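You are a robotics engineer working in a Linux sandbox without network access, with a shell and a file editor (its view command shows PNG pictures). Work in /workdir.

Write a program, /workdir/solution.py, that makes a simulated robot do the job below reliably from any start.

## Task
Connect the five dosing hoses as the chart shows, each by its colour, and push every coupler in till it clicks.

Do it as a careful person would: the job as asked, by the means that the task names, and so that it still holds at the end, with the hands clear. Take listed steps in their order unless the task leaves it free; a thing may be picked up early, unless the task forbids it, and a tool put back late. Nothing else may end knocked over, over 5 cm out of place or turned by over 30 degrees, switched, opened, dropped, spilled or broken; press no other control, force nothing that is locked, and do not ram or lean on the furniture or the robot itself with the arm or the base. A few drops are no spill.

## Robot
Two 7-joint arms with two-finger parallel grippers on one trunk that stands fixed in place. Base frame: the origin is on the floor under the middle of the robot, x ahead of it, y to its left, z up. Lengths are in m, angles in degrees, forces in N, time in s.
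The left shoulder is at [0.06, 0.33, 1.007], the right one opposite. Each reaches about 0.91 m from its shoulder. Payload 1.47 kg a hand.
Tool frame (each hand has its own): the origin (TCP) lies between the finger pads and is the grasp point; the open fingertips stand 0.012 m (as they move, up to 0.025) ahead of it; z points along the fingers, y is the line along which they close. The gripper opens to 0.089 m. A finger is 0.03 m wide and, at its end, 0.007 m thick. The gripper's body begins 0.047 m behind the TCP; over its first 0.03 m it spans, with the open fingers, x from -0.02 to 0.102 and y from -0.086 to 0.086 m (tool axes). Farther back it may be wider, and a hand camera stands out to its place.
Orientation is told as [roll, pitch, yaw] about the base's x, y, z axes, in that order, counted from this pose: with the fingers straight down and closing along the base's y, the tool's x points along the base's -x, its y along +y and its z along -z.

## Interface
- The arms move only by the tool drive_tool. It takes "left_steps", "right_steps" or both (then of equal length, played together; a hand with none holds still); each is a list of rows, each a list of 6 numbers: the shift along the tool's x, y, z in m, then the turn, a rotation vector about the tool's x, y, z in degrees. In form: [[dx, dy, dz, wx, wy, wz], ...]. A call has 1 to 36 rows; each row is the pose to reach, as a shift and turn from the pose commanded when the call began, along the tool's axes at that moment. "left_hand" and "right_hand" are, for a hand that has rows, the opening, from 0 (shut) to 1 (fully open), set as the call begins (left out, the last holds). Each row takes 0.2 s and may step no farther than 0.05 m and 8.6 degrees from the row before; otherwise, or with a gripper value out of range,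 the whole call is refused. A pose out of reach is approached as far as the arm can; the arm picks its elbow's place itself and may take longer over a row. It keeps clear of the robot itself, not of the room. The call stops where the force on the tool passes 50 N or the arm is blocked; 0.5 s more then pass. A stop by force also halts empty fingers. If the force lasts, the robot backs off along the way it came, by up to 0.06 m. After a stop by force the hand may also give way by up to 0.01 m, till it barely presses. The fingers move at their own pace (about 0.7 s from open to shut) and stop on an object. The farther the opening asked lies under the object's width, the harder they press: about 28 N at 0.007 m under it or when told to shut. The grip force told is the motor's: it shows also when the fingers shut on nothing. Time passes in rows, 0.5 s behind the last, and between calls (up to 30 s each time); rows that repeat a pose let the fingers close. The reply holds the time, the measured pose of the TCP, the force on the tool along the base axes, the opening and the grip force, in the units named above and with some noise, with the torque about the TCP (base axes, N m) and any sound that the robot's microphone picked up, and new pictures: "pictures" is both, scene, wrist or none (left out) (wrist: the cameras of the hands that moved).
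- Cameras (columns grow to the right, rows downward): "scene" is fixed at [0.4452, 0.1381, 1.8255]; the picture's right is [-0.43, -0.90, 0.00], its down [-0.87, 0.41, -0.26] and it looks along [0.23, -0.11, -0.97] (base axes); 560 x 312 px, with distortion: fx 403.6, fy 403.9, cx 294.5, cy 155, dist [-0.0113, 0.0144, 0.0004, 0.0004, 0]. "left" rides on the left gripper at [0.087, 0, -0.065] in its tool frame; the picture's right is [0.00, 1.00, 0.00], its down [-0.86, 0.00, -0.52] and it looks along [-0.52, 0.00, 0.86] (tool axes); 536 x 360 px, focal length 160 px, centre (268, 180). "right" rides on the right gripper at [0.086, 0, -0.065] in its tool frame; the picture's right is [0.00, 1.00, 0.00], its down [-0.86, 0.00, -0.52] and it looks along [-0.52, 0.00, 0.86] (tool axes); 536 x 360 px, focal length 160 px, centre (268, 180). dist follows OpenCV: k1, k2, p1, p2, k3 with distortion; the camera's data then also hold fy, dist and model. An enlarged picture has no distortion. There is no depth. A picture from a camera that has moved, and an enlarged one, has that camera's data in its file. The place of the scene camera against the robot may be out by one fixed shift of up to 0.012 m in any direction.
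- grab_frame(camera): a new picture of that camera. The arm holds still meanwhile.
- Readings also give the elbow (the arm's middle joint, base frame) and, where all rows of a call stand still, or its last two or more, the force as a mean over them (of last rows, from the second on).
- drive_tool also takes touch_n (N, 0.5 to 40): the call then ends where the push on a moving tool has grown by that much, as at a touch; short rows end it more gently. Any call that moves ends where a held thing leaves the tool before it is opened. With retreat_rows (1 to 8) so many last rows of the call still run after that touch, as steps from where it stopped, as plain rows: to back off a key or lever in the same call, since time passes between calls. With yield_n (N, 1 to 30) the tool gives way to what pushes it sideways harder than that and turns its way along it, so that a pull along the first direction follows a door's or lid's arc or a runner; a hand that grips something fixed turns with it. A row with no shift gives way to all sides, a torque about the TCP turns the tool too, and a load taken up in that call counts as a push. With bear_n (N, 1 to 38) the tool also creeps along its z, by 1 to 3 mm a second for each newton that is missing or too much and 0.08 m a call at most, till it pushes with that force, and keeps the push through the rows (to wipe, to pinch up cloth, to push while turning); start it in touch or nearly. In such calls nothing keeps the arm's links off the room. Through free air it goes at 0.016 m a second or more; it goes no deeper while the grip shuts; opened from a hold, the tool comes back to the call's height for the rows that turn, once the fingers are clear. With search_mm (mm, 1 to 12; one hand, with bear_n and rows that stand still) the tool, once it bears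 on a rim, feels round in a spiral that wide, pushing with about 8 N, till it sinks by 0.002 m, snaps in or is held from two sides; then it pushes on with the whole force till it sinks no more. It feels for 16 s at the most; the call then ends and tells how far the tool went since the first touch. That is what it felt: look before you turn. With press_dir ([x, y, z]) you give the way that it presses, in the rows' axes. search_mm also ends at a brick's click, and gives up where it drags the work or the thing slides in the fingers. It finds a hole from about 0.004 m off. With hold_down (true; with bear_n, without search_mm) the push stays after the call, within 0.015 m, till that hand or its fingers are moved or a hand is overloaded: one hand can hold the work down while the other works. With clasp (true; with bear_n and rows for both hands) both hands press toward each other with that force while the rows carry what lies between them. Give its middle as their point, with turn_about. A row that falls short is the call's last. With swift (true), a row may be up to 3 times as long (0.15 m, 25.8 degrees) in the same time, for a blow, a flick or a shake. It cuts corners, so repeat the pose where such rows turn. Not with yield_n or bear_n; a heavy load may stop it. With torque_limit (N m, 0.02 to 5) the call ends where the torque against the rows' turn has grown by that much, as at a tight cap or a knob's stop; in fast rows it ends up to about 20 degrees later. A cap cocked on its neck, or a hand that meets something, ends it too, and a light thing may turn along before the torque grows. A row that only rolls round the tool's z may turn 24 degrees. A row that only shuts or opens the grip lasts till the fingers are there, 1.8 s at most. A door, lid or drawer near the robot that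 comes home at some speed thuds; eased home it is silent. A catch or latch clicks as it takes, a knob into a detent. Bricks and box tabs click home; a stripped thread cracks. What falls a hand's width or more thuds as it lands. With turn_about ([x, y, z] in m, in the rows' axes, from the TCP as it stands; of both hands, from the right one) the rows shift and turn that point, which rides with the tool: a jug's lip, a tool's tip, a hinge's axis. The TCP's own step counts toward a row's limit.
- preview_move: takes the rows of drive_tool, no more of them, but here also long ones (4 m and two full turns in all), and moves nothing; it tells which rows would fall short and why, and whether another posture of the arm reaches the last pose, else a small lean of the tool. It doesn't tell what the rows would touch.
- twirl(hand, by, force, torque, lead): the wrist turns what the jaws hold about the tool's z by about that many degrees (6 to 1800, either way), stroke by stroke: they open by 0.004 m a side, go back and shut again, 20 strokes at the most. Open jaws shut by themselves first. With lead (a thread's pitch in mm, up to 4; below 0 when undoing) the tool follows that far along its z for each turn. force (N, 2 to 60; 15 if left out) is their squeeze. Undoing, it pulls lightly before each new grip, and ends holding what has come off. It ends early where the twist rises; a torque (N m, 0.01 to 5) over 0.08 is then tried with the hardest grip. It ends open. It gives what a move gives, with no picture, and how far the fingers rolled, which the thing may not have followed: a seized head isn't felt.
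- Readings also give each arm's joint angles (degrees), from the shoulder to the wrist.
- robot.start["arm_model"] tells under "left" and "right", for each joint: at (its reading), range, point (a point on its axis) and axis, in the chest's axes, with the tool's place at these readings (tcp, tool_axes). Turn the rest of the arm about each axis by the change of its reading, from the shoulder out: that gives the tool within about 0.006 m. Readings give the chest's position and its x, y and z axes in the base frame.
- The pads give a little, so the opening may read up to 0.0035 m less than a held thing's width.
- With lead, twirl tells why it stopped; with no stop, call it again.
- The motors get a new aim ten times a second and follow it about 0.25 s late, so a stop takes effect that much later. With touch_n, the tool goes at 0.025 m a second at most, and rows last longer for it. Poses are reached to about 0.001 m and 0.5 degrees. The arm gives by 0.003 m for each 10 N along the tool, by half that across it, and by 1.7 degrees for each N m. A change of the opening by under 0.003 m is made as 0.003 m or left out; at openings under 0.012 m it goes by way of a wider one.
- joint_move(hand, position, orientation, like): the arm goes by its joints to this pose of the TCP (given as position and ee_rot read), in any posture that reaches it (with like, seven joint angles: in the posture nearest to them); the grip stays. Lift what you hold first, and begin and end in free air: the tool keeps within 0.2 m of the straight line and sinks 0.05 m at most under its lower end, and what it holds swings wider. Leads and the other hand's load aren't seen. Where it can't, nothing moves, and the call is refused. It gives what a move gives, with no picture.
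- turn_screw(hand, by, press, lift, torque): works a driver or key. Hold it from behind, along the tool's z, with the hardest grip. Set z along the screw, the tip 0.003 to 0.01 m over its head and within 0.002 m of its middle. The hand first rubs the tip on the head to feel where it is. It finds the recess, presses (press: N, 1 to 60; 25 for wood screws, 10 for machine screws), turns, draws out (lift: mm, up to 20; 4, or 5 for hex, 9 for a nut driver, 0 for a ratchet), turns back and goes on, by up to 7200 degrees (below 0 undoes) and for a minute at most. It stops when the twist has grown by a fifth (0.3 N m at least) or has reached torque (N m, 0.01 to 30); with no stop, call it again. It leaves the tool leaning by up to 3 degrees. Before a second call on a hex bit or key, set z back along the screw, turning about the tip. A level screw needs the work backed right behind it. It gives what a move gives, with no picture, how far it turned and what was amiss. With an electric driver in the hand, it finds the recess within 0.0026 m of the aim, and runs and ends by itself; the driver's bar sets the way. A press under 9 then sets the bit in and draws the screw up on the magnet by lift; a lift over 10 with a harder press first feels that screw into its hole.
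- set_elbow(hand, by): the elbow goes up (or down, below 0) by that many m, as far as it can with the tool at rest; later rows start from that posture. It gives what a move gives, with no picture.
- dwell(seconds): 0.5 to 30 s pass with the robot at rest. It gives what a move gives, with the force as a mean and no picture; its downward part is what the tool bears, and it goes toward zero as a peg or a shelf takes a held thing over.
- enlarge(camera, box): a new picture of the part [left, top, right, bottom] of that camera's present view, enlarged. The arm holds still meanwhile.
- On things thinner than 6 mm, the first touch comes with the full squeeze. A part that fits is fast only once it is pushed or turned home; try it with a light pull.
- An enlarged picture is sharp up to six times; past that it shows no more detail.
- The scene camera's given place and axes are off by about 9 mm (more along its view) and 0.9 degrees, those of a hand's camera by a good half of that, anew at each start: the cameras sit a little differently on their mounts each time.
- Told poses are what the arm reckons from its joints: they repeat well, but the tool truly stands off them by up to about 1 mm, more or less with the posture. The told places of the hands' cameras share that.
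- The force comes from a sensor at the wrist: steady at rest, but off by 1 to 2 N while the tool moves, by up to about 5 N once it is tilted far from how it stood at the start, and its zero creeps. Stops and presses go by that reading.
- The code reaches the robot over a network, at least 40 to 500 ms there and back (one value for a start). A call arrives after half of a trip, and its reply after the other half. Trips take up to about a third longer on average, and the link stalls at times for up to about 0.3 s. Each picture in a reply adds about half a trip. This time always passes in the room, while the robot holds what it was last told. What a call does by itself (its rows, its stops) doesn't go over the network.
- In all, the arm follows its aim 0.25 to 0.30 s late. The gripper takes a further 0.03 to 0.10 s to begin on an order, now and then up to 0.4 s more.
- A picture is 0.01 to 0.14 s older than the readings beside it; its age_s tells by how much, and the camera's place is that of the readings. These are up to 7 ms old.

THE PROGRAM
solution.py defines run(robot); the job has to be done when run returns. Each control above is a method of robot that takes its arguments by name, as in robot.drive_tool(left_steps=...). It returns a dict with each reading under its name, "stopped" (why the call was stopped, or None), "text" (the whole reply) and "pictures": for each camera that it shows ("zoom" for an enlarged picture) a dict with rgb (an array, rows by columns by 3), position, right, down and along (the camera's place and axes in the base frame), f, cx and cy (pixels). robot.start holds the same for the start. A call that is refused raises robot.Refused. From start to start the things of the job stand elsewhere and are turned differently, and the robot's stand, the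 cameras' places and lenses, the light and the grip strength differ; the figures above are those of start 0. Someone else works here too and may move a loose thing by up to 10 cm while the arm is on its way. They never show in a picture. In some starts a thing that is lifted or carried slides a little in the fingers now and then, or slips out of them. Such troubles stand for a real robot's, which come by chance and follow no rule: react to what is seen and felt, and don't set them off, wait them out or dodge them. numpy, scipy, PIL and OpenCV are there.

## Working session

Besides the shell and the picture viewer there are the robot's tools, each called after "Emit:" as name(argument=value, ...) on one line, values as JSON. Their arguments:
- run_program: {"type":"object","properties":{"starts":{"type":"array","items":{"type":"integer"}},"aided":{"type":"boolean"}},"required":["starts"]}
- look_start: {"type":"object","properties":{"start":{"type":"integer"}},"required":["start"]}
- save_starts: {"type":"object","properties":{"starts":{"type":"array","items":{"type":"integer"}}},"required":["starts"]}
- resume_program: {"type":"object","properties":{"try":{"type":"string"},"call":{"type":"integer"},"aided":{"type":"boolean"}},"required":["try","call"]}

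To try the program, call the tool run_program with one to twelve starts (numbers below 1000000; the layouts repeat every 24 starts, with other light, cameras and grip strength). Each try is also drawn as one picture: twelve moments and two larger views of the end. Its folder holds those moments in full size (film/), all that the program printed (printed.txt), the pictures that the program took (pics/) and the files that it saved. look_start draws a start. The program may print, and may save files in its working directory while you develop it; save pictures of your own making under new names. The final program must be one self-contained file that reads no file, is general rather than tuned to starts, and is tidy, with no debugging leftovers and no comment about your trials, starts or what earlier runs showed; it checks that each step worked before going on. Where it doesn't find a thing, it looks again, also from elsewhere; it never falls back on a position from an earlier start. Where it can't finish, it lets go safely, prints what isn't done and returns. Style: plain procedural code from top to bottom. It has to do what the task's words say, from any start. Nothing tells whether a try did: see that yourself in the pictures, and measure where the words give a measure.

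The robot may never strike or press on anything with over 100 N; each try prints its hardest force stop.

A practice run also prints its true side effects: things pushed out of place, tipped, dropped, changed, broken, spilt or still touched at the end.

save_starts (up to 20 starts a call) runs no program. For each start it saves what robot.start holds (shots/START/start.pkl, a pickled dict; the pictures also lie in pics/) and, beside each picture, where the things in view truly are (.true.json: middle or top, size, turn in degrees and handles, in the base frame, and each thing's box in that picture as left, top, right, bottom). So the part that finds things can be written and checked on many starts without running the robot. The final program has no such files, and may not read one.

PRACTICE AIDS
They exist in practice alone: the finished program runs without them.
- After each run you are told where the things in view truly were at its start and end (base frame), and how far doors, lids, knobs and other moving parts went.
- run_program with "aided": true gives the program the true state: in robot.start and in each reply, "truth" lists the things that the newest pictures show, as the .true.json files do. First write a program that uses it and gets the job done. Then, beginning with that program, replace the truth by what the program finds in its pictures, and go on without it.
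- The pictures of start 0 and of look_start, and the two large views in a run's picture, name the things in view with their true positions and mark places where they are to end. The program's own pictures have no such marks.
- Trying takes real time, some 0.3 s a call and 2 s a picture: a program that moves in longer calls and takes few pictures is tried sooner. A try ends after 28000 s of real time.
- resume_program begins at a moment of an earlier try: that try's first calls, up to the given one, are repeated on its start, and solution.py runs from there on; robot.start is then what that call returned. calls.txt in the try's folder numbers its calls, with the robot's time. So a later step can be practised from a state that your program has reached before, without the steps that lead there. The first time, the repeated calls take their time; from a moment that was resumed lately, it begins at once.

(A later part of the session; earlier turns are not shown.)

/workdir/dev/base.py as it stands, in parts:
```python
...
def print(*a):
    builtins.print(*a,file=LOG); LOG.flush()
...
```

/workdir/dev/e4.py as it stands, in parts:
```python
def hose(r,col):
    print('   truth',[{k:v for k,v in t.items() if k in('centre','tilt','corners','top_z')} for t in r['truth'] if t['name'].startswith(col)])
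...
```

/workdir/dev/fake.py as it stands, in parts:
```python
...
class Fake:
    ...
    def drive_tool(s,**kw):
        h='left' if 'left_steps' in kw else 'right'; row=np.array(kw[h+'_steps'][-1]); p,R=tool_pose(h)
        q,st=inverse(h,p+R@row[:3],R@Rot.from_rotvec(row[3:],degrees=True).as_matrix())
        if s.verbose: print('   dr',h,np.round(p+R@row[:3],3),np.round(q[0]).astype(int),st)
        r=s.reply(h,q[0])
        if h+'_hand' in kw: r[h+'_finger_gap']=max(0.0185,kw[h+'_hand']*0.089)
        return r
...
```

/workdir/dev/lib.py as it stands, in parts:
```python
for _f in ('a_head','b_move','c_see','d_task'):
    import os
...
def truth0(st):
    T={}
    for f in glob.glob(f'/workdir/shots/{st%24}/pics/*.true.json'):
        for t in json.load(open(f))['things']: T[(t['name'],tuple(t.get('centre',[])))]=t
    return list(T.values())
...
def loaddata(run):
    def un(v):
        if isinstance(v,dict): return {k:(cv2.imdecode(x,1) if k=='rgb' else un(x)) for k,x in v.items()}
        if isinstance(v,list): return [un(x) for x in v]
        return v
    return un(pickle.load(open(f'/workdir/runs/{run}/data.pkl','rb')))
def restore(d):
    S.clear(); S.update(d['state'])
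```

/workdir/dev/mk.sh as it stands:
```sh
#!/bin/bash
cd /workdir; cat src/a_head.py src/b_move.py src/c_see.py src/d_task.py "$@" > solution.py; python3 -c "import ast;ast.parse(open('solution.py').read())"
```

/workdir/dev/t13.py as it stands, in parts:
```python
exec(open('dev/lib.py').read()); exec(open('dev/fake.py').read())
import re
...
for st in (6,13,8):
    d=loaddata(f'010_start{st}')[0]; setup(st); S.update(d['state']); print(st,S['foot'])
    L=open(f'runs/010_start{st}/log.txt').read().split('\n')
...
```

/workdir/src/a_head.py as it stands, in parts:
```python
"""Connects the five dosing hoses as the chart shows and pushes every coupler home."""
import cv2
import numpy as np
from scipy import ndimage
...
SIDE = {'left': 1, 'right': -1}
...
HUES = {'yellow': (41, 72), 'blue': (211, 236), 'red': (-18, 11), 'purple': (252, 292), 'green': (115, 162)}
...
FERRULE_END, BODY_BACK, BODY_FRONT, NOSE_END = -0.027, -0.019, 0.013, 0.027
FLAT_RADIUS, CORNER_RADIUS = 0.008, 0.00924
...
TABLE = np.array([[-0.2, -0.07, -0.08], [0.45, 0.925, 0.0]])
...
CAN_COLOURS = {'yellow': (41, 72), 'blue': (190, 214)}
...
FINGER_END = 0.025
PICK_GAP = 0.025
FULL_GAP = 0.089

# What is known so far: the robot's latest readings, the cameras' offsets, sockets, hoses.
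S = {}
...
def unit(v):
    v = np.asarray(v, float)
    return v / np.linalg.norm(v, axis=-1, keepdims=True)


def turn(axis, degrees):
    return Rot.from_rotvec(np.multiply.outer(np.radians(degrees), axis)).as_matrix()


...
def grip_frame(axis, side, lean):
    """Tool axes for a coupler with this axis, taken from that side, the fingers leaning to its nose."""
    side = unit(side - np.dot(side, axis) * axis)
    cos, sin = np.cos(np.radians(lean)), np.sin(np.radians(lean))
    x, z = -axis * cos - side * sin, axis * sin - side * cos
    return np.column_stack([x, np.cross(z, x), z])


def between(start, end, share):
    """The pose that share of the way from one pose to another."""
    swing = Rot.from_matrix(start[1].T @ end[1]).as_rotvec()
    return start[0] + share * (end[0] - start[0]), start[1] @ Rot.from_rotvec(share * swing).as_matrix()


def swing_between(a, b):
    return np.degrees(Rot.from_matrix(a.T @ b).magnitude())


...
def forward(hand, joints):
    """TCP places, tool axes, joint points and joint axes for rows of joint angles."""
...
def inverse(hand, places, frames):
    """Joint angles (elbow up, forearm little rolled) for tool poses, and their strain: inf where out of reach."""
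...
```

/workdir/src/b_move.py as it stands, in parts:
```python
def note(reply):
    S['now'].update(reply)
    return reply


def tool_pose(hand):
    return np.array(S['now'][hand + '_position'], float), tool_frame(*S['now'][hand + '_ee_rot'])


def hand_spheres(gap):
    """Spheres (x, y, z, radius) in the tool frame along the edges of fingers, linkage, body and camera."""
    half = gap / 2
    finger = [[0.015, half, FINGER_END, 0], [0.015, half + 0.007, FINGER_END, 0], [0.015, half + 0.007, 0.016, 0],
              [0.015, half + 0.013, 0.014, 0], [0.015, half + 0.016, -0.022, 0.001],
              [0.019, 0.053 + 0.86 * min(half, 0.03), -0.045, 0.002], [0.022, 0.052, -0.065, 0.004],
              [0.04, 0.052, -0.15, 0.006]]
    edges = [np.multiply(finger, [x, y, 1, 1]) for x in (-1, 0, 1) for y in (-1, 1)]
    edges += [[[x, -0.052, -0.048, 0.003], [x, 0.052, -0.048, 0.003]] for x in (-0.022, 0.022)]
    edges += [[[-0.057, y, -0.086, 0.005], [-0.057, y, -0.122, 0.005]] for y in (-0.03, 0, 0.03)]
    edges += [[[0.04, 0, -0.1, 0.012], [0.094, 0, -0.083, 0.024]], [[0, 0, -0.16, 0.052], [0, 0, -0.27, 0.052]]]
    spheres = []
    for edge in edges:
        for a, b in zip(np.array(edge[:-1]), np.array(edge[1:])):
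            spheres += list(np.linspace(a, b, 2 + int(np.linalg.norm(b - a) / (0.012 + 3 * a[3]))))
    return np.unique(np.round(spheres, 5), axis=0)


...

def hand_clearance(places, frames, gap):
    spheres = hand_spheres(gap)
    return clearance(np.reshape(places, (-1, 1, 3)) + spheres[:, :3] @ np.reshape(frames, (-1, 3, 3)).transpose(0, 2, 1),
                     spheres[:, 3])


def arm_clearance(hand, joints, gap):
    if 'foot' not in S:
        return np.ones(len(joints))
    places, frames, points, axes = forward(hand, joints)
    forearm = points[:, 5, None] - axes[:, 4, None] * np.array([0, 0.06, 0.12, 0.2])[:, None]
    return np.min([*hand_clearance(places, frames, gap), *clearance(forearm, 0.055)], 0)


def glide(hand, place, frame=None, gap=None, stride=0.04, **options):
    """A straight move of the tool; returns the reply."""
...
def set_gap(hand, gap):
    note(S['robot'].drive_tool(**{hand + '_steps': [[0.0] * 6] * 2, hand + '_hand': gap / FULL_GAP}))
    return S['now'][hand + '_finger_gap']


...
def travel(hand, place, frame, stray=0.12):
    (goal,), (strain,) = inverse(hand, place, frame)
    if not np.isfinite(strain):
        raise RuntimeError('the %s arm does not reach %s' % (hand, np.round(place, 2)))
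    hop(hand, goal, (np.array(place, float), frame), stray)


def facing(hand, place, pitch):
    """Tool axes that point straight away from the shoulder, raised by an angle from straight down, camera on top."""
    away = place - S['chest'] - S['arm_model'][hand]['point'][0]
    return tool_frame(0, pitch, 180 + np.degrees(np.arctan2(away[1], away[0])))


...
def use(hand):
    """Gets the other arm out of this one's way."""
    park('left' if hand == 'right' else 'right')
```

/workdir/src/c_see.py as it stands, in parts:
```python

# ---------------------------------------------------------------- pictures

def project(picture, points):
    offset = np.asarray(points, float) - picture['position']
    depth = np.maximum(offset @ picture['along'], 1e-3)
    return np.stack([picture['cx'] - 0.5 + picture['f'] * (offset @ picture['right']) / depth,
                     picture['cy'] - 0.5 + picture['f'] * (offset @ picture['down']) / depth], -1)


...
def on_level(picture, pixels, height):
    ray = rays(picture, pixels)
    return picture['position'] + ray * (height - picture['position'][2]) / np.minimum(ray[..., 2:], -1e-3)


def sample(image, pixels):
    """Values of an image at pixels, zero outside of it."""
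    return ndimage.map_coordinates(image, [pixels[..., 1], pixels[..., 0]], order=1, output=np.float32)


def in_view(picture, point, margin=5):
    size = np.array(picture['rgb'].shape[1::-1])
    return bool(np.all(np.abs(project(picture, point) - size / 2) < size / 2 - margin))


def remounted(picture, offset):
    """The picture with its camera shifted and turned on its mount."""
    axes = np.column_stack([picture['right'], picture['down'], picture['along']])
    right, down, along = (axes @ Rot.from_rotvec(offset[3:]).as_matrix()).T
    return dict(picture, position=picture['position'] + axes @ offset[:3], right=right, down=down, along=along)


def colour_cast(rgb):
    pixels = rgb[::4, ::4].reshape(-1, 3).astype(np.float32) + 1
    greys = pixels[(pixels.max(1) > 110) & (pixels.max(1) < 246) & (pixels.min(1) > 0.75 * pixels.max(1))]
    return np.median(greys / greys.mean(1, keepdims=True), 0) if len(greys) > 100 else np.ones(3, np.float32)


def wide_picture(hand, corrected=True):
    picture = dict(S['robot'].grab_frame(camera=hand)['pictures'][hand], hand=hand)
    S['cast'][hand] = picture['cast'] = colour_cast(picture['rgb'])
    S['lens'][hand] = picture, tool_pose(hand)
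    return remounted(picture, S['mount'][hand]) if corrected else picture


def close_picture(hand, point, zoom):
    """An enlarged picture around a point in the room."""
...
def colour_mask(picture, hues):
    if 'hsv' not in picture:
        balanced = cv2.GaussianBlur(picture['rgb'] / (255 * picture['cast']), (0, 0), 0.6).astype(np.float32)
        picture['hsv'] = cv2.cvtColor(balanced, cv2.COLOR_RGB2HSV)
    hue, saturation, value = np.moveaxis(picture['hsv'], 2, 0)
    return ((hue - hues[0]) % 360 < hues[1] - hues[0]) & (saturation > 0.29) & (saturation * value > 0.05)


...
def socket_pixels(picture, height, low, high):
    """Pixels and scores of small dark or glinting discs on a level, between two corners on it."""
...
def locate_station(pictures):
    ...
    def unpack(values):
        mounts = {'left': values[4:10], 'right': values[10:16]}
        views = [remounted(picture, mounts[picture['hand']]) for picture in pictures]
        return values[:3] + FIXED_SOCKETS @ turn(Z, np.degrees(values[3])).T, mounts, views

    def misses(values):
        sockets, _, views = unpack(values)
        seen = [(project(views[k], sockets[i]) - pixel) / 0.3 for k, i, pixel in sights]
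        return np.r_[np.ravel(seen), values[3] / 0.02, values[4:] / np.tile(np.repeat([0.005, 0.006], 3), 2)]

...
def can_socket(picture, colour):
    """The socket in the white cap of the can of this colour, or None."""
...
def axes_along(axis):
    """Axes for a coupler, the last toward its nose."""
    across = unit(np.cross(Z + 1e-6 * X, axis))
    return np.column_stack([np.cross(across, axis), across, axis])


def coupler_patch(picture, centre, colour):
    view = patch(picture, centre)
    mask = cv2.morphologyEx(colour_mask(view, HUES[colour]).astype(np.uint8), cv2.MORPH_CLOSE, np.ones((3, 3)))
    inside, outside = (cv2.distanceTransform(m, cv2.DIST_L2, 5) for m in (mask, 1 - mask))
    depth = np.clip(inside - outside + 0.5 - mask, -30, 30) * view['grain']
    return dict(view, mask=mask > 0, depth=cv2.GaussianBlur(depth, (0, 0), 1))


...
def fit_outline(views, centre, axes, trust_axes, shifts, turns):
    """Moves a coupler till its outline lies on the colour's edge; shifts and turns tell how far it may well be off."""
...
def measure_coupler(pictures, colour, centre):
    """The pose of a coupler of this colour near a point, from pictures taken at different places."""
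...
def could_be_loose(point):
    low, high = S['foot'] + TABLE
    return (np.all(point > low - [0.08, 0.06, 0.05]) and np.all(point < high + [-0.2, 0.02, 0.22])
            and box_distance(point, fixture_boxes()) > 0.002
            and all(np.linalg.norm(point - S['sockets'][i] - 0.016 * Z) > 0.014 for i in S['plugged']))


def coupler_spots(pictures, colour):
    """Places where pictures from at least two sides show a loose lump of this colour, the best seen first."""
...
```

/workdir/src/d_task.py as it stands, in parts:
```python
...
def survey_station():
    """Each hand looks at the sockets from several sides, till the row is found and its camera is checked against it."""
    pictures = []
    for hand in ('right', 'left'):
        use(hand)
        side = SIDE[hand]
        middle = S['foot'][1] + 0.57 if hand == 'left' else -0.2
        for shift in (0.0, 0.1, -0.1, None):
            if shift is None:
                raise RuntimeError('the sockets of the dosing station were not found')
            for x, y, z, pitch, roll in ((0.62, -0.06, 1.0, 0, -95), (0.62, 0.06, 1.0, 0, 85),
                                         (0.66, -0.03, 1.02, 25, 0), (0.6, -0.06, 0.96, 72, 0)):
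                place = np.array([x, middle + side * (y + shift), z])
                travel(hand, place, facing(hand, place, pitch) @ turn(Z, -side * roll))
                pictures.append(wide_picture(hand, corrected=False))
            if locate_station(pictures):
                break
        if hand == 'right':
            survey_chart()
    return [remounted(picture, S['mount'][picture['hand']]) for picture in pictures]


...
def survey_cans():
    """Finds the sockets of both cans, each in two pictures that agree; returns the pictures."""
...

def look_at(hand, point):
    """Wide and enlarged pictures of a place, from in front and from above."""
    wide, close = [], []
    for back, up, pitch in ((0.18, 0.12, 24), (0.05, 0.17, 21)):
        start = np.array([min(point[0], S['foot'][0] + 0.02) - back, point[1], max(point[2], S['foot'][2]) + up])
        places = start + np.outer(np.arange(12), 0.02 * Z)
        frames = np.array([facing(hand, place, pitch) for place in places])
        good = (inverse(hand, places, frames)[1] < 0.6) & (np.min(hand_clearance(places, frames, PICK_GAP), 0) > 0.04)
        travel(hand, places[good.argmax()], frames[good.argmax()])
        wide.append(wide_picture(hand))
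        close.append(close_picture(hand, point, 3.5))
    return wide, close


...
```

View /workdir/runs/007_start0/film.png

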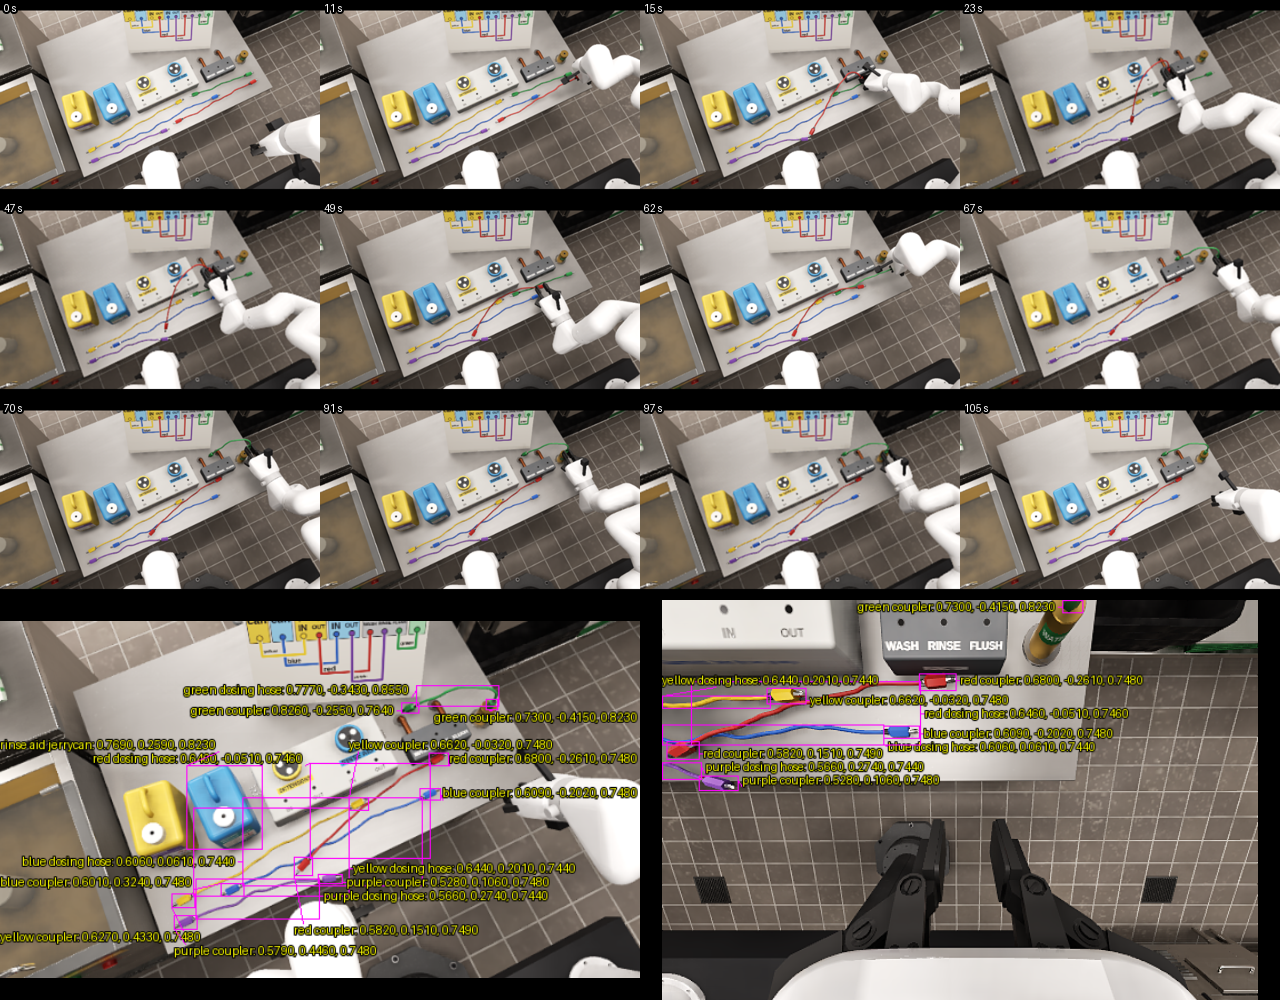

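```bash
cd /workdir && python3 - <<'EOF'
import re
p='src/c_see.py'; s=open(p).read()
s=s.replace('''def colour_cast(rgb):''','''def rejointed(picture, offsets):
    """The picture with each joint of its arm turned by a small angle."""
    points, axes = picture['joints']
    rot = Rot.from_rotvec(offsets @ axes).as_matrix()
    return dict(picture, position=picture['position'] + offsets @ np.cross(axes, picture['position'] - points),
                **{key: rot @ picture[key] for key in ('right', 'down', 'along')})


def colour_cast(rgb):''')
s=s.replace('''    S['lens'][hand] = picture, tool_pose(hand)
''','''    S['lens'][hand] = picture, tool_pose(hand)
    picture['joints'] = [part[0] for part in forward(hand, S['now'][hand + '_joint angles'])[2:]]
''')
s=s.replace('''        mounts = {'left': values[4:10], 'right': values[10:16]}
        views = [remounted(picture, mounts[picture['hand']]) for picture in pictures]
''','''        mounts, offsets = {'left': values[4:10], 'right': values[17:23]}, {'left': values[10:17], 'right': values[23:]}
        views = [rejointed(remounted(view, mounts[view['hand']]), offsets[view['hand']]) for view in pictures]
''')
s=s.replace('''values[4:] / np.tile(np.repeat([0.005, 0.006], 3), 2)]''','''values[4:] / np.tile([0.005, 0.005, 0.008] + [0.007] * 3 + [0.001] * 7, 2)]''')
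s=s.replace('''        return np.r_[np.ravel(seen), values[3] / 0.02, values[4:] / np.tile([0.005, 0.005, 0.008] + [0.007] * 3 + [0.001] * 7, 2)]

    values = np.r_[best[1], np.zeros(13)]
    for tolerance in (0.018, 0.006, 0.0025):''','''        return np.r_[np.ravel(seen), values[3:] / spread]

    spread = np.r_[0.005, np.tile([0.005, 0.005, 0.008] + [0.007] * 3 + [0.001] * 7, 2)]
    values = np.r_[best[1], np.zeros(len(spread))]
    for tolerance in (0.018, 0.006, 0.003):''')
open(p,'w').write(s)
p='src/d_task.py'; s=open(p).read()
s=s.replace("(0.62, 0.06, 1.0, 0, 85)","(0.62, -0.02, 1.0, 0, 85)")
open(p,'w').write(s)
EOF
cat > dev/t14.py <<'EOF'
exec(open('dev/lib.py').read())
for st in (6,13,8):
    d=loaddata(f'010_start{st}')[0]; restore(d); print(st)
    for c in HUES:
        t=time.time()
        sp=coupler_spots(d['pictures'],c)
        print('  ',c,[p.round(3).tolist() for p in sp],'true',[t['centre'] for t in truth0(st) if t['name']==c+' coupler'],round(time.time()-t,1))
for st in range(24):
    T=truth0(st); print(st,' '.join(c[0]+str(sorted([[round(t['centre'][0]*1000),round(t['centre'][1]*1000)] for t in T if t['name']==c+' coupler'],key=lambda p:-p[1])).replace(' ','') for c in HUES))
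EOF
python3 dev/t14.py
```

```text
6
   yellow [[0.658, 0.0, 0.752], [0.636, 0.461, 0.75], [0.748, 0.078, 0.82], [0.634, 0.327, 0.73], [0.734, -0.436, 0.796], [0.743, 0.115, 0.828], [0.745, 0.036, 0.867], [0.65, 0.227, 0.718], [0.637, 0.378, 0.749], [0.637, 0.241, 0.771], [0.651, 0.188, 0.741], [0.715, 0.057, 0.865], [0.732, 0.073, 0.84], [0.734, 0.065, 0.866], [0.65, 0.225, 0.764], [0.642, 0.269, 0.749], [0.639, 0.363, 0.711], [0.637, 0.481, 0.739], [0.634, 0.315, 0.756], [0.648, 0.351, 0.805], [0.643, 0.375, 0.774], [0.632, 0.419, 0.719], [0.625, 0.446, 0.685], [0.637, 0.401, 0.739], [0.63, 0.491, 0.721], [0.742, -0.456, 0.773], [0.807, 0.084, 0.735], [0.658, 0.281, 0.849], [0.819, 0.048, 0.718], [0.624, 0.489, 0.671], [0.62, 0.497, 0.649], [0.731, 0.165, 0.912], [0.792, 0.069, 0.717], [0.649, 0.055, 0.821], [0.641, 0.107, 0.886], [0.639, 0.449, 0.668], [0.637, 0.426, 0.742], [0.639, 0.508, 0.638]] true [[0.635, 0.463, 0.748], [0.658, -0.003, 0.748]] 0.5
   blue [[0.601, -0.211, 0.75], [0.599, 0.311, 0.751], [0.593, 0.31, 0.72], [0.587, 0.31, 0.68], [0.57, 0.306, 0.627], [0.591, 0.244, 0.72], [0.678, 0.272, 0.678], [0.595, -0.198, 0.72], [0.584, -0.221, 0.691], [0.564, -0.232, 0.62], [0.583, 0.341, 0.695], [0.604, 0.285, 0.637]] true [[0.599, 0.312, 0.748], [0.6, -0.214, 0.748]] 0.6
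   red [[0.562, 0.009, 0.75], [0.585, -0.414, 0.751], [0.563, 0.009, 0.775], [0.542, -0.093, 0.615]] true [[0.561, 0.012, 0.748], [0.584, -0.413, 0.748]] 0.3
   purple [[0.56, 0.106, 0.752], [0.584, 0.447, 0.75], [0.574, 0.481, 0.661], [0.583, 0.465, 0.739], [0.682, 0.357, 0.85], [0.579, 0.177, 0.89]] true [[0.584, 0.448, 0.748], [0.559, 0.103, 0.748]] 0.2
   green [[0.665, -0.149, 0.752], [0.659, -0.437, 0.754], [0.662, -0.132, 0.765], [0.67, -0.15, 0.729], [0.655, -0.122, 0.784]] true [[0.664, -0.147, 0.748], [0.658, -0.443, 0.748]] 0.2
13
   yellow [[0.658, -0.027, 0.749], [0.619, 0.435, 0.749], [0.724, -0.393, 0.822], [0.746, 0.068, 0.822], [0.747, 0.092, 0.815], [0.733, 0.081, 0.837], [0.724, 0.17, 0.922], [0.618, 0.447, 0.714], [0.742, 0.038, 0.869], [0.623, 0.364, 0.77], [0.746, 0.056, 0.845], [0.619, 0.405, 0.74], [0.658, 0.166, 0.676], [0.726, 0.066, 0.874], [0.62, 0.457, 0.735], [0.619, 0.421, 0.764], [0.73, -0.421, 0.812], [0.725, -0.369, 0.83], [0.602, 0.506, 0.674], [0.745, 0.112, 0.824], [0.64, 0.004, 0.823], [0.661, 0.27, 0.647], [0.818, 0.049, 0.714], [0.733, 0.427, 0.903], [0.666, 0.14, 0.937], [0.604, 0.462, 0.657], [0.76, 0.509, 0.87], [0.726, 0.103, 0.871], [0.652, 0.01, 0.794], [0.645, 0.042, 0.832], [0.714, -0.396, 0.771], [0.725, -0.478, 0.721], [0.772, 0.032, 0.729], [0.728, 0.422, 0.884], [0.719, 0.391, 0.917], [0.612, 0.464, 0.701]] true [[0.621, 0.436, 0.748], [0.66, -0.029, 0.748]] 0.4
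   blue [[0.611, -0.252, 0.75], [0.611, 0.272, 0.749], [0.615, -0.234, 0.766]] true [[0.613, 0.273, 0.748], [0.613, -0.253, 0.748]] 0.5
   red [[0.56, -0.015, 0.75], [0.58, -0.406, 0.771], [0.574, -0.442, 0.748], [0.529, -0.085, 0.622]] true [[0.561, -0.014, 0.748], [0.576, -0.439, 0.748]] 0.3
   purple [[0.58, 0.117, 0.75], [0.579, 0.464, 0.743], [0.604, 0.174, 0.857], [0.577, 0.495, 0.728], [0.58, 0.113, 0.771], [0.568, 0.478, 0.706], [0.588, 0.454, 0.77], [0.574, 0.499, 0.658]] true [[0.583, 0.461, 0.748], [0.582, 0.115, 0.748]] 0.2
   green [[0.656, -0.15, 0.749], [0.681, -0.438, 0.749], [0.653, -0.127, 0.771], [0.663, -0.15, 0.721]] true [[0.658, -0.146, 0.748], [0.683, -0.441, 0.748]] 0.2
8
   yellow [[0.65, -0.134, 0.75], [0.635, 0.329, 0.749], [0.745, -0.001, 0.847], [0.748, 0.017, 0.82], [0.673, 0.098, 0.927], [0.626, 0.265, 0.701], [0.725, -0.496, 0.814], [0.632, 0.212, 0.732], [0.63, 0.138, 0.774], [0.642, 0.156, 0.727], [0.661, 0.166, 0.875], [0.877, 0.009, 0.694], [0.718, -0.467, 0.828], [0.649, -0.104, 0.708], [0.624, 0.361, 0.642], [0.623, 0.352, 0.673], [0.646, 0.293, 0.868], [0.649, 0.299, 0.845], [0.701, 0.094, 0.96], [0.635, -0.0, 0.902], [0.732, -0.588, 0.726], [0.836, -0.086, 0.705], [0.806, -0.022, 0.736], [0.75, -0.036, 0.816], [0.743, -0.025, 0.85], [0.75, -0.01, 0.817], [0.737, 0.018, 0.871], [0.642, 0.249, 0.871]] true [[0.635, 0.331, 0.748], [0.649, -0.135, 0.748]] 0.5
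   blue [[0.599, 0.13, 0.75], [0.622, -0.393, 0.747], [0.802, 0.134, 0.889], [0.598, -0.449, 0.656], [0.599, 0.114, 0.768], [0.608, 0.149, 0.674], [0.617, -0.406, 0.724], [0.613, -0.418, 0.702]] true [[0.599, 0.133, 0.748], [0.62, -0.392, 0.748]] 0.6
   red [[0.567, -0.098, 0.751], [0.585, -0.518, 0.752]] true [[0.566, -0.094, 0.748], [0.582, -0.519, 0.748]] 0.3
   purple [[0.578, -0.012, 0.752], [0.588, 0.329, 0.749], [0.582, 0.34, 0.714], [0.584, 0.345, 0.738], [0.61, 0.061, 0.872], [0.593, 0.306, 0.768]] true [[0.589, 0.332, 0.748], [0.577, -0.013, 0.748]] 0.2
   green [[0.64, -0.246, 0.752], [0.624, -0.535, 0.752], [0.639, -0.228, 0.766], [0.646, -0.249, 0.726]] true [[0.639, -0.241, 0.748], [0.621, -0.537, 0.748]] 0.2
0 y[[627,433],[662,-31]] b[[601,324],[609,-202]] r[[578,15],[596,-411]] p[[578,438],[565,92]] g[[662,-116],[641,-411]]
1 y[[645,416],[640,-50]] b[[615,250],[612,-276]] r[[555,16],[556,-410]] p[[578,443],[578,97]] g[[661,-124],[635,-419]]
2 y[[620,389],[632,-77]] b[[602,249],[601,-277]] r[[572,-47],[567,-473]] p[[577,376],[560,31]] g[[647,-165],[634,-460]]
3 y[[615,505],[671,43]] b[[610,301],[680,-219]] r[[584,106],[562,-320]] p[[563,535],[568,189]] g[[653,-42],[675,-337]]
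4 y[[653,390],[634,-75]] b[[595,260],[618,-266]] r[[586,-45],[584,-471]] p[[572,399],[576,53]] g[[655,-162],[675,-457]]
5 y[[617,406],[634,-60]] b[[607,160],[620,-366]] r[[566,-34],[590,-459]] p[[573,398],[561,52]] g[[647,-167],[638,-463]]
6 y[[635,463],[658,-3]] b[[599,312],[600,-214]] r[[561,12],[584,-413]] p[[584,448],[559,103]] g[[664,-147],[658,-443]]
7 y[[628,449],[658,-16]] b[[604,292],[624,-233]] r[[566,65],[575,-361]] p[[560,507],[564,161]] g[[656,-93],[671,-389]]
8 y[[635,331],[649,-135]] b[[599,133],[620,-392]] r[[566,-94],[582,-519]] p[[589,332],[577,-13]] g[[639,-241],[621,-537]]
9 y[[629,542],[631,76]] b[[614,370],[620,-156]] r[[574,119],[624,-304]] p[[583,564],[565,219]] g[[659,-42],[663,-338]]
10 y[[676,430],[642,-35]] b[[608,273],[599,-253]] r[[578,3],[578,-423]] p[[610,419],[578,75]] g[[657,-108],[636,-403]]
11 y[[623,463],[639,-2]] b[[691,295],[670,-229]] r[[574,-18],[580,-444]] p[[570,448],[563,102]] g[[648,-146],[695,-439]]
12 y[[638,566],[651,100]] b[[611,300],[601,-226]] r[[577,103],[572,-323]] p[[580,552],[569,206]] g[[663,-16],[643,-312]]
13 y[[621,436],[660,-29]] b[[613,273],[613,-253]] r[[561,-14],[576,-439]] p[[583,461],[582,115]] g[[658,-146],[683,-441]]
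14 y[[652,337],[639,-129]] b[[619,105],[618,-421]] r[[571,-88],[582,-514]] p[[593,343],[578,-3]] g[[662,-225],[634,-520]]
15 y[[642,341],[646,-125]] b[[617,160],[608,-366]] r[[588,-105],[590,-531]] p[[601,357],[563,13]] g[[645,-249],[676,-543]]
16 y[[617,466],[629,0]] b[[599,301],[599,-225]] r[[581,-11],[578,-437]] p[[577,459],[563,113]] g[[651,-96],[684,-390]]
17 y[[660,509],[659,43]] b[[649,314],[617,-208]] r[[562,47],[559,-379]] p[[612,495],[578,152]] g[[643,-73],[646,-369]]
18 y[[644,473],[658,7]] b[[619,295],[613,-231]] r[[578,32],[559,-394]] p[[568,472],[567,126]] g[[644,-63],[660,-358]]
19 y[[639,449],[652,-17]] b[[602,257],[623,-268]] r[[584,-8],[616,-433]] p[[556,454],[567,108]] g[[641,-151],[676,-444]]
20 y[[645,386],[635,-80]] b[[667,260],[671,-266]] r[[579,-49],[589,-475]] p[[556,409],[562,63]] g[[647,-157],[676,-452]]
21 y[[635,350],[652,-115]] b[[614,181],[619,-345]] r[[586,-100],[558,-525]] p[[597,350],[575,5]] g[[650,-212],[693,-505]]
22 y[[672,428],[652,-37]] b[[607,307],[605,-219]] r[[576,2],[582,-424]] p[[605,429],[580,84]] g[[652,-129],[684,-424]]
23 y[[615,413],[648,-52]] b[[662,244],[680,-282]] r[[564,-39],[575,-465]] p[[567,394],[560,48]] g[[645,-151],[677,-445]]
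```

```bash
cd /workdir && python3 - <<'EOF'
p='src/b_move.py'; s=open(p).read()
s=s.replace('''def hand_clearance(places, frames, gap):
    spheres = hand_spheres(gap)
''','''def hand_clearance(places, frames, gap, held=None):
    spheres = hand_spheres(gap)
    if held:
        spheres = np.vstack([spheres, [*held['centre'] + (NOSE_END - 0.004) * held['axis'], 0.004]])
''')
s=s.replace("np.min([*hand_clearance(places, frames, gap), *clearance","np.min([*hand_clearance(places, frames, gap, S['held'].get(hand)), *clearance")
s=s.replace('''def hand_spheres(gap):''','''@lru_cache
def hand_spheres(gap):''')
open(p,'w').write(s)
p='src/a_head.py'; s=open(p).read()
s=s.replace("import cv2\n","from functools import lru_cache\n\nimport cv2\n")
s=s.replace("PICK_GAP = 0.025\nFULL_GAP = 0.089\n","PICK_GAP, RELEASE_GAP, FULL_GAP = 0.025, 0.03, 0.089\nGRIP_OFFSET = 0.009   # the middle of a held coupler lies this far ahead of the middle of the pads\n")
open(p,'w').write(s)

p='src/d_task.py'; s=open(p).read()
a=s.index('def look_at'); 
s=s[:a]+'''def survey_hoses(pictures):
    """Notes for each socket roughly where the coupler lies that belongs there, and the length of each hose."""
    for colour, pair in S['chart'].items():
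        lying = [spot for spot in coupler_spots(pictures, colour) if abs(spot[2] - S['foot'][2] - FLAT_RADIUS) < 0.008]
        ends = lying[:1] + [spot for spot in lying if np.linalg.norm(spot - lying[0]) > 0.15][:1]
        S['length'][colour] = np.linalg.norm(ends[0] - ends[1]) - 0.046 if len(ends) == 2 else 0.3
        ends = sorted(ends, key=lambda spot: -spot[1]) or [S['foot'] + [-0.1, 0.4, FLAT_RADIUS]]
        S['guess'].update(zip(pair, (ends[0], ends[-1])))


def handier(*points):
    """The hand that has less far to reach."""
    def reach(hand):
        return np.linalg.norm(np.subtract(points, S['chest'] + S['arm_model'][hand]['point'][0]), axis=1).max()
    return min(SIDE, key=reach)


def vantage(hand, point, back, aside, up, pitch):
    """Takes the hand to a clear place in front of a point, from where its camera looks down at it."""
    start = np.array([min(point[0], S['foot'][0] + 0.02) - back, point[1] + aside, max(point[2], S['foot'][2]) + up])
    places = start + np.outer(np.arange(12), 0.02 * Z)
    frames = np.array([facing(hand, place, pitch) for place in places])
    good = (inverse(hand, places, frames)[1] < 0.6) & (np.min(hand_clearance(places, frames, PICK_GAP), 0) > 0.04)
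    travel(hand, places[good.argmax()], frames[good.argmax()])


def look_at(hand, point, views):
    """Wide and enlarged pictures of a place from several sides."""
    use(hand)
    wide, close = [], []
    for view in views:
        vantage(hand, point, *view)
        wide.append(wide_picture(hand))
        close.append(close_picture(hand, point, 3.5))
    return wide, close


def find_coupler(hand, colour, guess):
    """Looks for a loose coupler near a guess, then along the table; returns its pose and the wide pictures of it."""
    front, above = ((0.17, -0.07, 0.10, 26), (0.11, 0.07, 0.16, 22)), ((0.13, -0.07, 0.16, 22), (0.02, 0.04, 0.22, 20))
    stations = sorted((S['foot'] + [-0.07, y, 0.02] for y in np.arange(0.03, 0.9, 0.2)), key=lambda p: abs(p[1] - guess[1]))
    looks = [(hand, guess, front), (hand, guess, above)] + [(handier(point), point, above) for point in stations]
    tried = [guess]
    while looks:
        hand, point, views = looks.pop(0)
        wide, close = look_at(hand, point, views)
        spots = sorted(coupler_spots(wide, colour), key=lambda spot: np.linalg.norm(spot - point))
        for spot in spots[:8]:
            near = np.linalg.norm(spot - point) < 0.08 and all(in_view(picture, spot, 60) for picture in close)
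            coupler = measure_coupler(close if near else wide, colour, spot)
            if near and coupler['match'] > 0.68 and could_be_loose(coupler['centre']):
                return coupler, wide
            if coupler['match'] > 0.6 and len(tried) < 8 and np.linalg.norm(spot - tried, axis=1).min() > 0.03:
                tried.append(spot)
                looks.insert(0, (handier(spot), spot, front))
                if not near:
                    break
    raise RuntimeError('no loose %s coupler was found' % colour)
'''
open(p,'w').write(s)
EOF
cat > src/e_act.py <<'EOF'


# ---------------------------------------------------------------- taking a coupler

def crowding(points, pictures, colour):
    """For rows of points, how many lie on a hose or coupler of another colour in every picture."""
    others = [np.any([colour_mask(picture, hues) for other, hues in HUES.items() if other != colour], 0)
              for picture in pictures]
    return np.min([sample(np.float32(mask), project(picture, points)) for mask, picture in zip(others, pictures)], 0).sum(-1)


def plan_grip(hand, coupler, pictures, colour, leans):
    """The best way to take a coupler by its hexagon: tool axes, how far the fingertips pass its axis, and a cost."""
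    centre, axis = coupler['centre'], coupler['axis']
    sides = turn(axis, np.arange(0, 360, 7.5)) @ axes_along(axis)[:, 0]
    options = [(grip_frame(axis, side, lean), lean) for side in sides[sides[:, 2] > -0.25] for lean in leans]
    frames, leans = (np.array(column) for column in zip(*options))
    depths, rooms = np.full(len(frames), np.nan), np.zeros(len(frames))
    for depth in np.arange(0.007, -0.0025, -0.001):
        todo = np.flatnonzero(np.isnan(depths))
        places = grip_place(coupler, frames[todo], depth)
        table, things = hand_clearance(places, frames[todo], PICK_GAP)
        things = np.minimum(things, hand_clearance(places - 0.03 * frames[todo, :, 2], frames[todo], PICK_GAP)[1])
        fits = (table > 0.0003) & (things > 0.002)
        depths[todo[fits]], rooms[todo[fits]] = depth, things[fits]
    if np.isnan(depths).all():
        return dict(cost=np.inf)
    frames, leans, rooms, depths = (values[np.isfinite(depths)] for values in (frames, leans, rooms, depths))
    places = grip_place(coupler, frames, depths[:, None])
    joints, strain = inverse(hand, places, frames)
    strain = np.maximum(strain, inverse(hand, places - 0.05 * frames[:, :, 2], frames)[1])
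    swept = np.array(np.meshgrid([-0.014, 0, 0.014], [-0.018, -0.012, 0.012, 0.018], [0.023, 0.018, 0.01, 0, -0.015, -0.03]))
    in_way = crowding(places[:, None] + swept.reshape(3, -1).T @ frames.transpose(0, 2, 1), pictures, colour)
    swing = np.array([swing_between(frame, grip_frame(-Z, -X, lean)) for frame, lean in zip(frames, leans)])
    costs = (strain + np.abs(leans - 10) / 30 + np.clip(1 - depths / 0.005, 0, None) * 1.5 + np.clip(1 - rooms / 0.008, 0, 1)
             + np.minimum(0.25 * in_way, 2) + swing / 150 + 0.5 * (np.abs(joints[:, 5]) < 12)
             + 9 * (arm_clearance(hand, joints, PICK_GAP) < -0.002))
    best = costs.argmin()
    return dict(hand=hand, frame=frames[best], depth=depths[best], cost=costs[best])


def grip_place(coupler, frames, depth):
    return coupler['centre'] - GRIP_OFFSET * coupler['axis'] - (FINGER_END - depth) * frames[..., 2]


def refit(hand, colour, coupler, trust_axes, shifts, turns):
    """Checks the pose of a coupler in one more enlarged picture."""
    view = coupler_patch(close_picture(hand, coupler['centre'], 3), coupler['centre'], colour)
    return fit_outline([view], coupler['centre'], coupler['axes'], trust_axes, shifts, turns)


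def seen_from(pose, coupler):
    place, frame = pose
    return dict(centre=frame.T @ (coupler['centre'] - place), axes=frame.T @ coupler['axes'], axis=frame.T @ coupler['axis'])


def held_coupler(hand):
    """The held coupler's pose in the room."""
    (place, frame), held = tool_pose(hand), S['held'][hand]
    return dict(centre=place + frame @ held['centre'], axes=frame @ held['axes'], axis=frame @ held['axis'])


def check_hold(hand, colour):
    """Feels that the coupler is still between the fingers and sees how it sits there."""
    if not 0.013 < S['now'][hand + '_finger_gap'] < 0.0205:
        raise RuntimeError('the %s coupler is not between the fingers' % colour)
    coupler = refit(hand, colour, held_coupler(hand), tool_pose(hand)[1], [0.003, 0.001, 0.002], [1, 8, 1])
    if coupler['match'] < 0.5:
        raise RuntimeError('the %s coupler does not sit in the fingers as it should' % colour)
    S['held'][hand] = seen_from(tool_pose(hand), coupler)


def take(grip, colour, coupler):
    """Shuts the fingers on the hexagon of a coupler."""
    hand, frame = grip['hand'], grip['frame']
    use(hand)
    if abs(S['now'][hand + '_finger_gap'] - PICK_GAP) > 0.002:
        set_gap(hand, PICK_GAP)
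    travel(hand, grip_place(coupler, frame, grip['depth']) - 0.05 * frame[:, 2], frame)
    again = refit(hand, colour, coupler, np.eye(3), [0.002, 0.002, 0.001], [3, 3, 3])
    if again['match'] < 0.55 or np.linalg.norm(again['centre'] - coupler['centre']) > 0.008:
        raise RuntimeError('the %s coupler no longer lies where it was' % colour)
    place = grip_place(again, frame, grip['depth'])
    glide(hand, place - 0.02 * frame[:, 2], frame)
    glide(hand, place + 0.0015 * frame[:, 2], frame, stride=0.003, touch_n=3)
    if (place - tool_pose(hand)[0]) @ frame[:, 2] > grip['depth'] + 0.004:
        raise RuntimeError('the fingers met something beside the %s coupler' % colour)
    S['held'][hand] = seen_from(tool_pose(hand), again)
    S['held'][hand]['centre'][1] = 0
    S['taken'] = again['centre'], frame
    set_gap(hand, 0)


def lift(hand, height):
    if glide(hand, tool_pose(hand)[0] + height * Z, stride=0.005, touch_n=8)['stopped']:
        raise RuntimeError('the coupler did not come up freely')


def let_go(hand):
    set_gap(hand, RELEASE_GAP)
    S['held'].pop(hand, None)
    place, frame = tool_pose(hand)
    glide(hand, place - 0.04 * frame[:, 2] + 0.005 * Z, stride=0.02)


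def put_down(hand, toward):
    """Lays the held coupler on the open front of the table, turned as it was taken; returns where."""
    (x, y, _), frame = S['taken']
    held = S['held'][hand]
    rest = FLAT_RADIUS + (NOSE_END - FLAT_RADIUS) * abs((frame @ held['axis'])[2])
    spot = np.array([np.clip(x - 0.04, S['foot'][0] - 0.13, S['foot'][0] - 0.1),
                     y + np.clip(toward[1] - y, -0.04, 0.04), S['foot'][2] + rest])
    place = spot - frame @ held['centre']
    travel(hand, place + 0.03 * Z, frame, stray=0.04)
    glide(hand, place - 0.004 * Z, stride=0.003, touch_n=3)
    let_go(hand)
    return spot


# ---------------------------------------------------------------- plugging it in

def plug_frame(hand, socket):
    """Tool axes that set the held coupler upright, the hand coming from the front where it has room."""
    held = S['held'][hand]
    ahead = unit(Z - held['axis'][2] * held['axis'])
    in_hand = np.array([held['axis'], ahead, np.cross(held['axis'], ahead)])
    headings = np.arange(-45, 46, 5.0)
    frames = turn(Z, headings) @ np.column_stack([-Z, X, -Y]) @ in_hand
    places = socket + NOSE_END * Z - frames @ held['centre']
    room = np.min(hand_clearance(places, frames, RELEASE_GAP), 0)
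    costs = inverse(hand, places, frames)[1] + 0.4 * (headings / 45) ** 2 + np.clip(1 - room / 0.015, 0, None) * 3
    if not np.isfinite(costs.min()):
        raise RuntimeError('the %s hand does not reach the socket' % hand)
    return frames[costs.argmin()]


def carry(hand, index):
    """Takes the held coupler low along the front of the station, sets it upright, and stops short of its socket."""
    socket, held = S['sockets'][index], S['held'][hand]
    frame, start, now = plug_frame(hand, socket), held_coupler(hand), tool_pose(hand)
    side = np.sign(start['centre'][1] - socket[1] - 0.2 * start['axis'][1])
    stop = socket + [-0.045, 0.04 * side, NOSE_END + (0.022 if index < len(CAN_COLOURS) else 0.012)]
    lane = np.array([np.clip(start['centre'][0], socket[0] - 0.13, socket[0] - 0.065), *stop[1:]])
    frames = np.array([between(now, (now[0], frame), share)[1] for share in (0.65, 0.5, 0.35, 0.8)])
    places = lane - frames @ held['centre']
    best = (inverse(hand, places, frames)[1] + [0, 0.2, 0.4, 0.4]).argmin()
    travel(hand, places[best], frames[best], stray=0.03)
    travel(hand, stop - frame @ held['centre'], frame, stray=0.02)


def sight_socket(hand, index):
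    """Finds the socket once more from where the hand waits; tells how far it lay from where it was thought to be."""
    known = S['sockets'][index].copy()
    picture = close_picture(hand, known, 2.5)
    pixels = socket_pixels(picture, known[2], known[:2] - 0.02, known[:2] + 0.02)
    spots = [spot for spot in on_level(picture, pixels[:, :2], known[2]) if np.linalg.norm(spot - known) < 0.006]
    if spots:
        return min(spots, key=lambda spot: np.linalg.norm(spot - known))
    if index >= len(CAN_COLOURS):
        return known
    spot = can_socket(wide_picture(hand), list(CAN_COLOURS)[index])
    S['sockets'][index] = np.nan if spot is None else spot
    if spot is None:
        raise RuntimeError('the can is no longer where it was')
    return None


def press_home(hand, force, search):
    """Pushes the coupler straight down; true if it was heard to click."""
    reply = note(S['robot'].drive_tool(**{hand + '_steps': [[0.0] * 6] * 3}, bear_n=force, search_mm=search,
                                       press_dir=(tool_pose(hand)[1].T @ -Z).tolist()))
    return any(line.startswith('heard') and ('snap' in line or 'click' in line) for line in reply['text'].split('\n'))


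def holds(hand):
    """Tries the coupler with a light pull."""
    start = tool_pose(hand)[0]
    reply = glide(hand, start + 0.007 * Z, stride=0.001, touch_n=4)
    return bool(reply['stopped']) and tool_pose(hand)[0][2] - start[2] < 0.004


def plug_in(hand, colour, index):
    carry(hand, index)
    socket = sight_socket(hand, index)
    for _ in range(2):
        if socket is None:
            carry(hand, index)
            socket = sight_socket(hand, index)
    if socket is None:
        raise RuntimeError('the can does not stay in its place')
    for force, search in ((22, 6), (28, 9), (34, 12)):
        check_hold(hand, colour)
        held = S['held'][hand]
        if fingers_short(held) < 0.001:
            raise RuntimeError('the fingers cover the front of the %s coupler' % colour)
        frame = plug_frame(hand, socket)
        glide(hand, socket + (NOSE_END + 0.008) * Z - frame @ held['centre'], frame, stride=0.02)
        if press_home(hand, force, search) and holds(hand):
            S['plugged'][index] = colour
            S['sockets'][index, :2] = held_coupler(hand)['centre'][:2]
            return let_go(hand)
        lift(hand, socket[2] + NOSE_END + 0.012 - held_coupler(hand)['centre'][2])
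    raise RuntimeError('the %s coupler did not click in' % colour)


def fingers_short(held):
    """How far the fingers end short of the front of the hexagon."""
    return held['centre'] @ held['axis'] + BODY_FRONT - np.array([-0.015, 0, FINGER_END]) @ held['axis']


# ---------------------------------------------------------------- the job

def first_socket(colour):
    """The socket to begin with: the one for which the rest of the hose is drawn after, not pushed ahead."""
    def shove(index, other, side):
        rest = S['sockets'][index, 1] + side * 0.78 * S['length'][colour]
        low, high = S['foot'][1] + TABLE[:, 1]
        return max(0, side * (rest - S['guess'][other][1])) + 3 * max(0, low + 0.05 - rest, rest - high + 0.05)

    left, right = S['chart'][colour]
    return left if shove(left, right, -1) < shove(right, left, 1) else right


def connect_end(colour):
    """One try at the next end of a hose."""
    pair = S['chart'][colour]
    if np.isnan(S['sockets'][pair]).any():
        survey_cans()
    if np.isnan(S['sockets'][pair]).any():
        raise RuntimeError('the can for the %s hose was not found' % colour)
    free = [index for index in pair if index not in S['plugged']]
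    index = first_socket(colour) if len(free) == 2 else free[0]
    hand = handier(S['guess'][index], S['sockets'][index])
    coupler, pictures = find_coupler(hand, colour, S['guess'][index])
    if len(free) == 2 and abs(coupler['axis'][1]) > 0.5:
        index = pair[int(coupler['axis'][1] < 0)]
    S['guess'][index], socket = coupler['centre'], S['sockets'][index]
    able = [hand for hand in SIDE if inverse(hand, socket + [-0.02, 0, 0.04], facing(hand, socket, 80))[1] < 1]
    grips = [plan_grip(hand, coupler, pictures, colour, (10, 16, 22, 28)) for hand in able]
    grip = min(grips, key=lambda grip: grip['cost'], default=dict(cost=np.inf))
    if grip['cost'] > 4 or grip['depth'] < 0.0025:
        grip = min((plan_grip(hand, coupler, pictures, colour, range(-30, 41, 10)) for hand in SIDE), key=lambda grip: grip['cost'])
        if grip['cost'] > 8:
            raise RuntimeError('the %s coupler cannot be reached' % colour)
        take(grip, colour, coupler)
        lift(grip['hand'], 0.03)
        S['guess'][index] = put_down(grip['hand'], socket)
        return
    hand = grip['hand']
    take(grip, colour, coupler)
    lift(hand, 0.035)
    check_hold(hand, colour)
    plug_in(hand, colour, index)
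    if len(free) == 2:
        other = pair[1 - pair.index(index)]
        way = (S['guess'][other] - socket) * [1, 1, 0]
        S['guess'][other] = np.r_[(socket + unit(way) * 0.77 * S['length'][colour])[:2], S['foot'][2] + 0.02]


def recover(colour):
    """Frees the hands after something went wrong."""
    for hand in list(S['held']):
        index = min(S['chart'][colour], key=lambda i: np.linalg.norm(S['guess'][i] - S['taken'][0]))
        if 0.004 < S['now'][hand + '_finger_gap']:
            S['guess'][index] = put_down(hand, S['taken'][0])
        else:
            S['guess'][index] = np.r_[tool_pose(hand)[0][:2], S['foot'][2] + 0.01]
            let_go(hand)


def begin(robot):
    S.clear()
    S.update(robot=robot, now=dict(robot.start), arm_model=robot.start['arm_model'], plugged={}, cast={}, lens={},
             chest=np.array(robot.start['chest position']), sockets=np.full((10, 3), np.nan), held={}, guess={},
             length={}, mount={hand: np.zeros(6) for hand in SIDE})
EOF
sed -i 's/src\/d_task.py "/src\/d_task.py src\/e_act.py "/' dev/mk.sh; sed -i "s/'d_task')/'d_task','e_act')/" dev/lib.py; cat dev/mk.sh
cat > dev/t15.py <<'EOF'
exec(open('dev/lib.py').read()); exec(open('dev/fake.py').read())
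crowding=lambda points,p,c: np.zeros(len(points))
for st in range(24):
    T=truth0(st)
    gy=min(t['centre'][1] for t in T if t['name']=='green coupler')
    import re
    dy={0:0,6:0,13:0}.get(st)
    w=[t for t in T if 'water' in t['name'].lower()]
    print(st,[(t['name'],t['centre']) for t in T if 'coupler' not in t['name'] and 'hose' not in t['name']])
EOF
python3 dev/t15.py; ls shots/0 shots/0/pics; cat runs/010_start8/printed.txt
```

```text
#!/bin/bash
cd /workdir; cat src/a_head.py src/b_move.py src/c_see.py src/d_task.py src/e_act.py "$@" > solution.py; python3 -c "import ast;ast.parse(open('solution.py').read())"
0 [('rinse aid jerrycan', [0.769, 0.259, 0.823])]
1 [('rinse aid jerrycan', [0.743, 0.254, 0.823])]
2 []
3 []
4 [('rinse aid jerrycan', [0.757, 0.209, 0.823])]
5 []
6 [('rinse aid jerrycan', [0.743, 0.246, 0.823])]
7 [('rinse aid jerrycan', [0.734, 0.32, 0.823])]
8 []
9 []
10 [('rinse aid jerrycan', [0.778, 0.253, 0.823])]
11 []
12 [('rinse aid jerrycan', [0.78, 0.359, 0.823])]
13 [('rinse aid jerrycan', [0.754, 0.261, 0.823])]
14 [('rinse aid jerrycan', [0.756, 0.169, 0.823])]
15 [('rinse aid jerrycan', [0.75, 0.157, 0.823])]
16 [('rinse aid jerrycan', [0.767, 0.275, 0.823])]
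17 [('rinse aid jerrycan', [0.744, 0.316, 0.823])]
18 []
19 []
20 [('rinse aid jerrycan', [0.782, 0.224, 0.823])]
21 [('rinse aid jerrycan', [0.761, 0.163, 0.823])]
22 [('rinse aid jerrycan', [0.783, 0.252, 0.823])]
23 [('rinse aid jerrycan', [0.807, 0.201, 0.823])]
shots/0:
pics
start.pkl

shots/0/pics:
000_left.json
000_left.png
000_left.true.json
000_right.json
000_right.png
000_right.true.json
000_scene.json
000_scene.png
000_scene.true.json
[ 0.7324 -0.5158  0.7407] [0.7135 0.293  0.7129 0.1632] {'yellow': [0, 2], 'blue': [1, 4], 'red': [3, 6], 'purple': [5, 7], 'green': [8, 9]}
```

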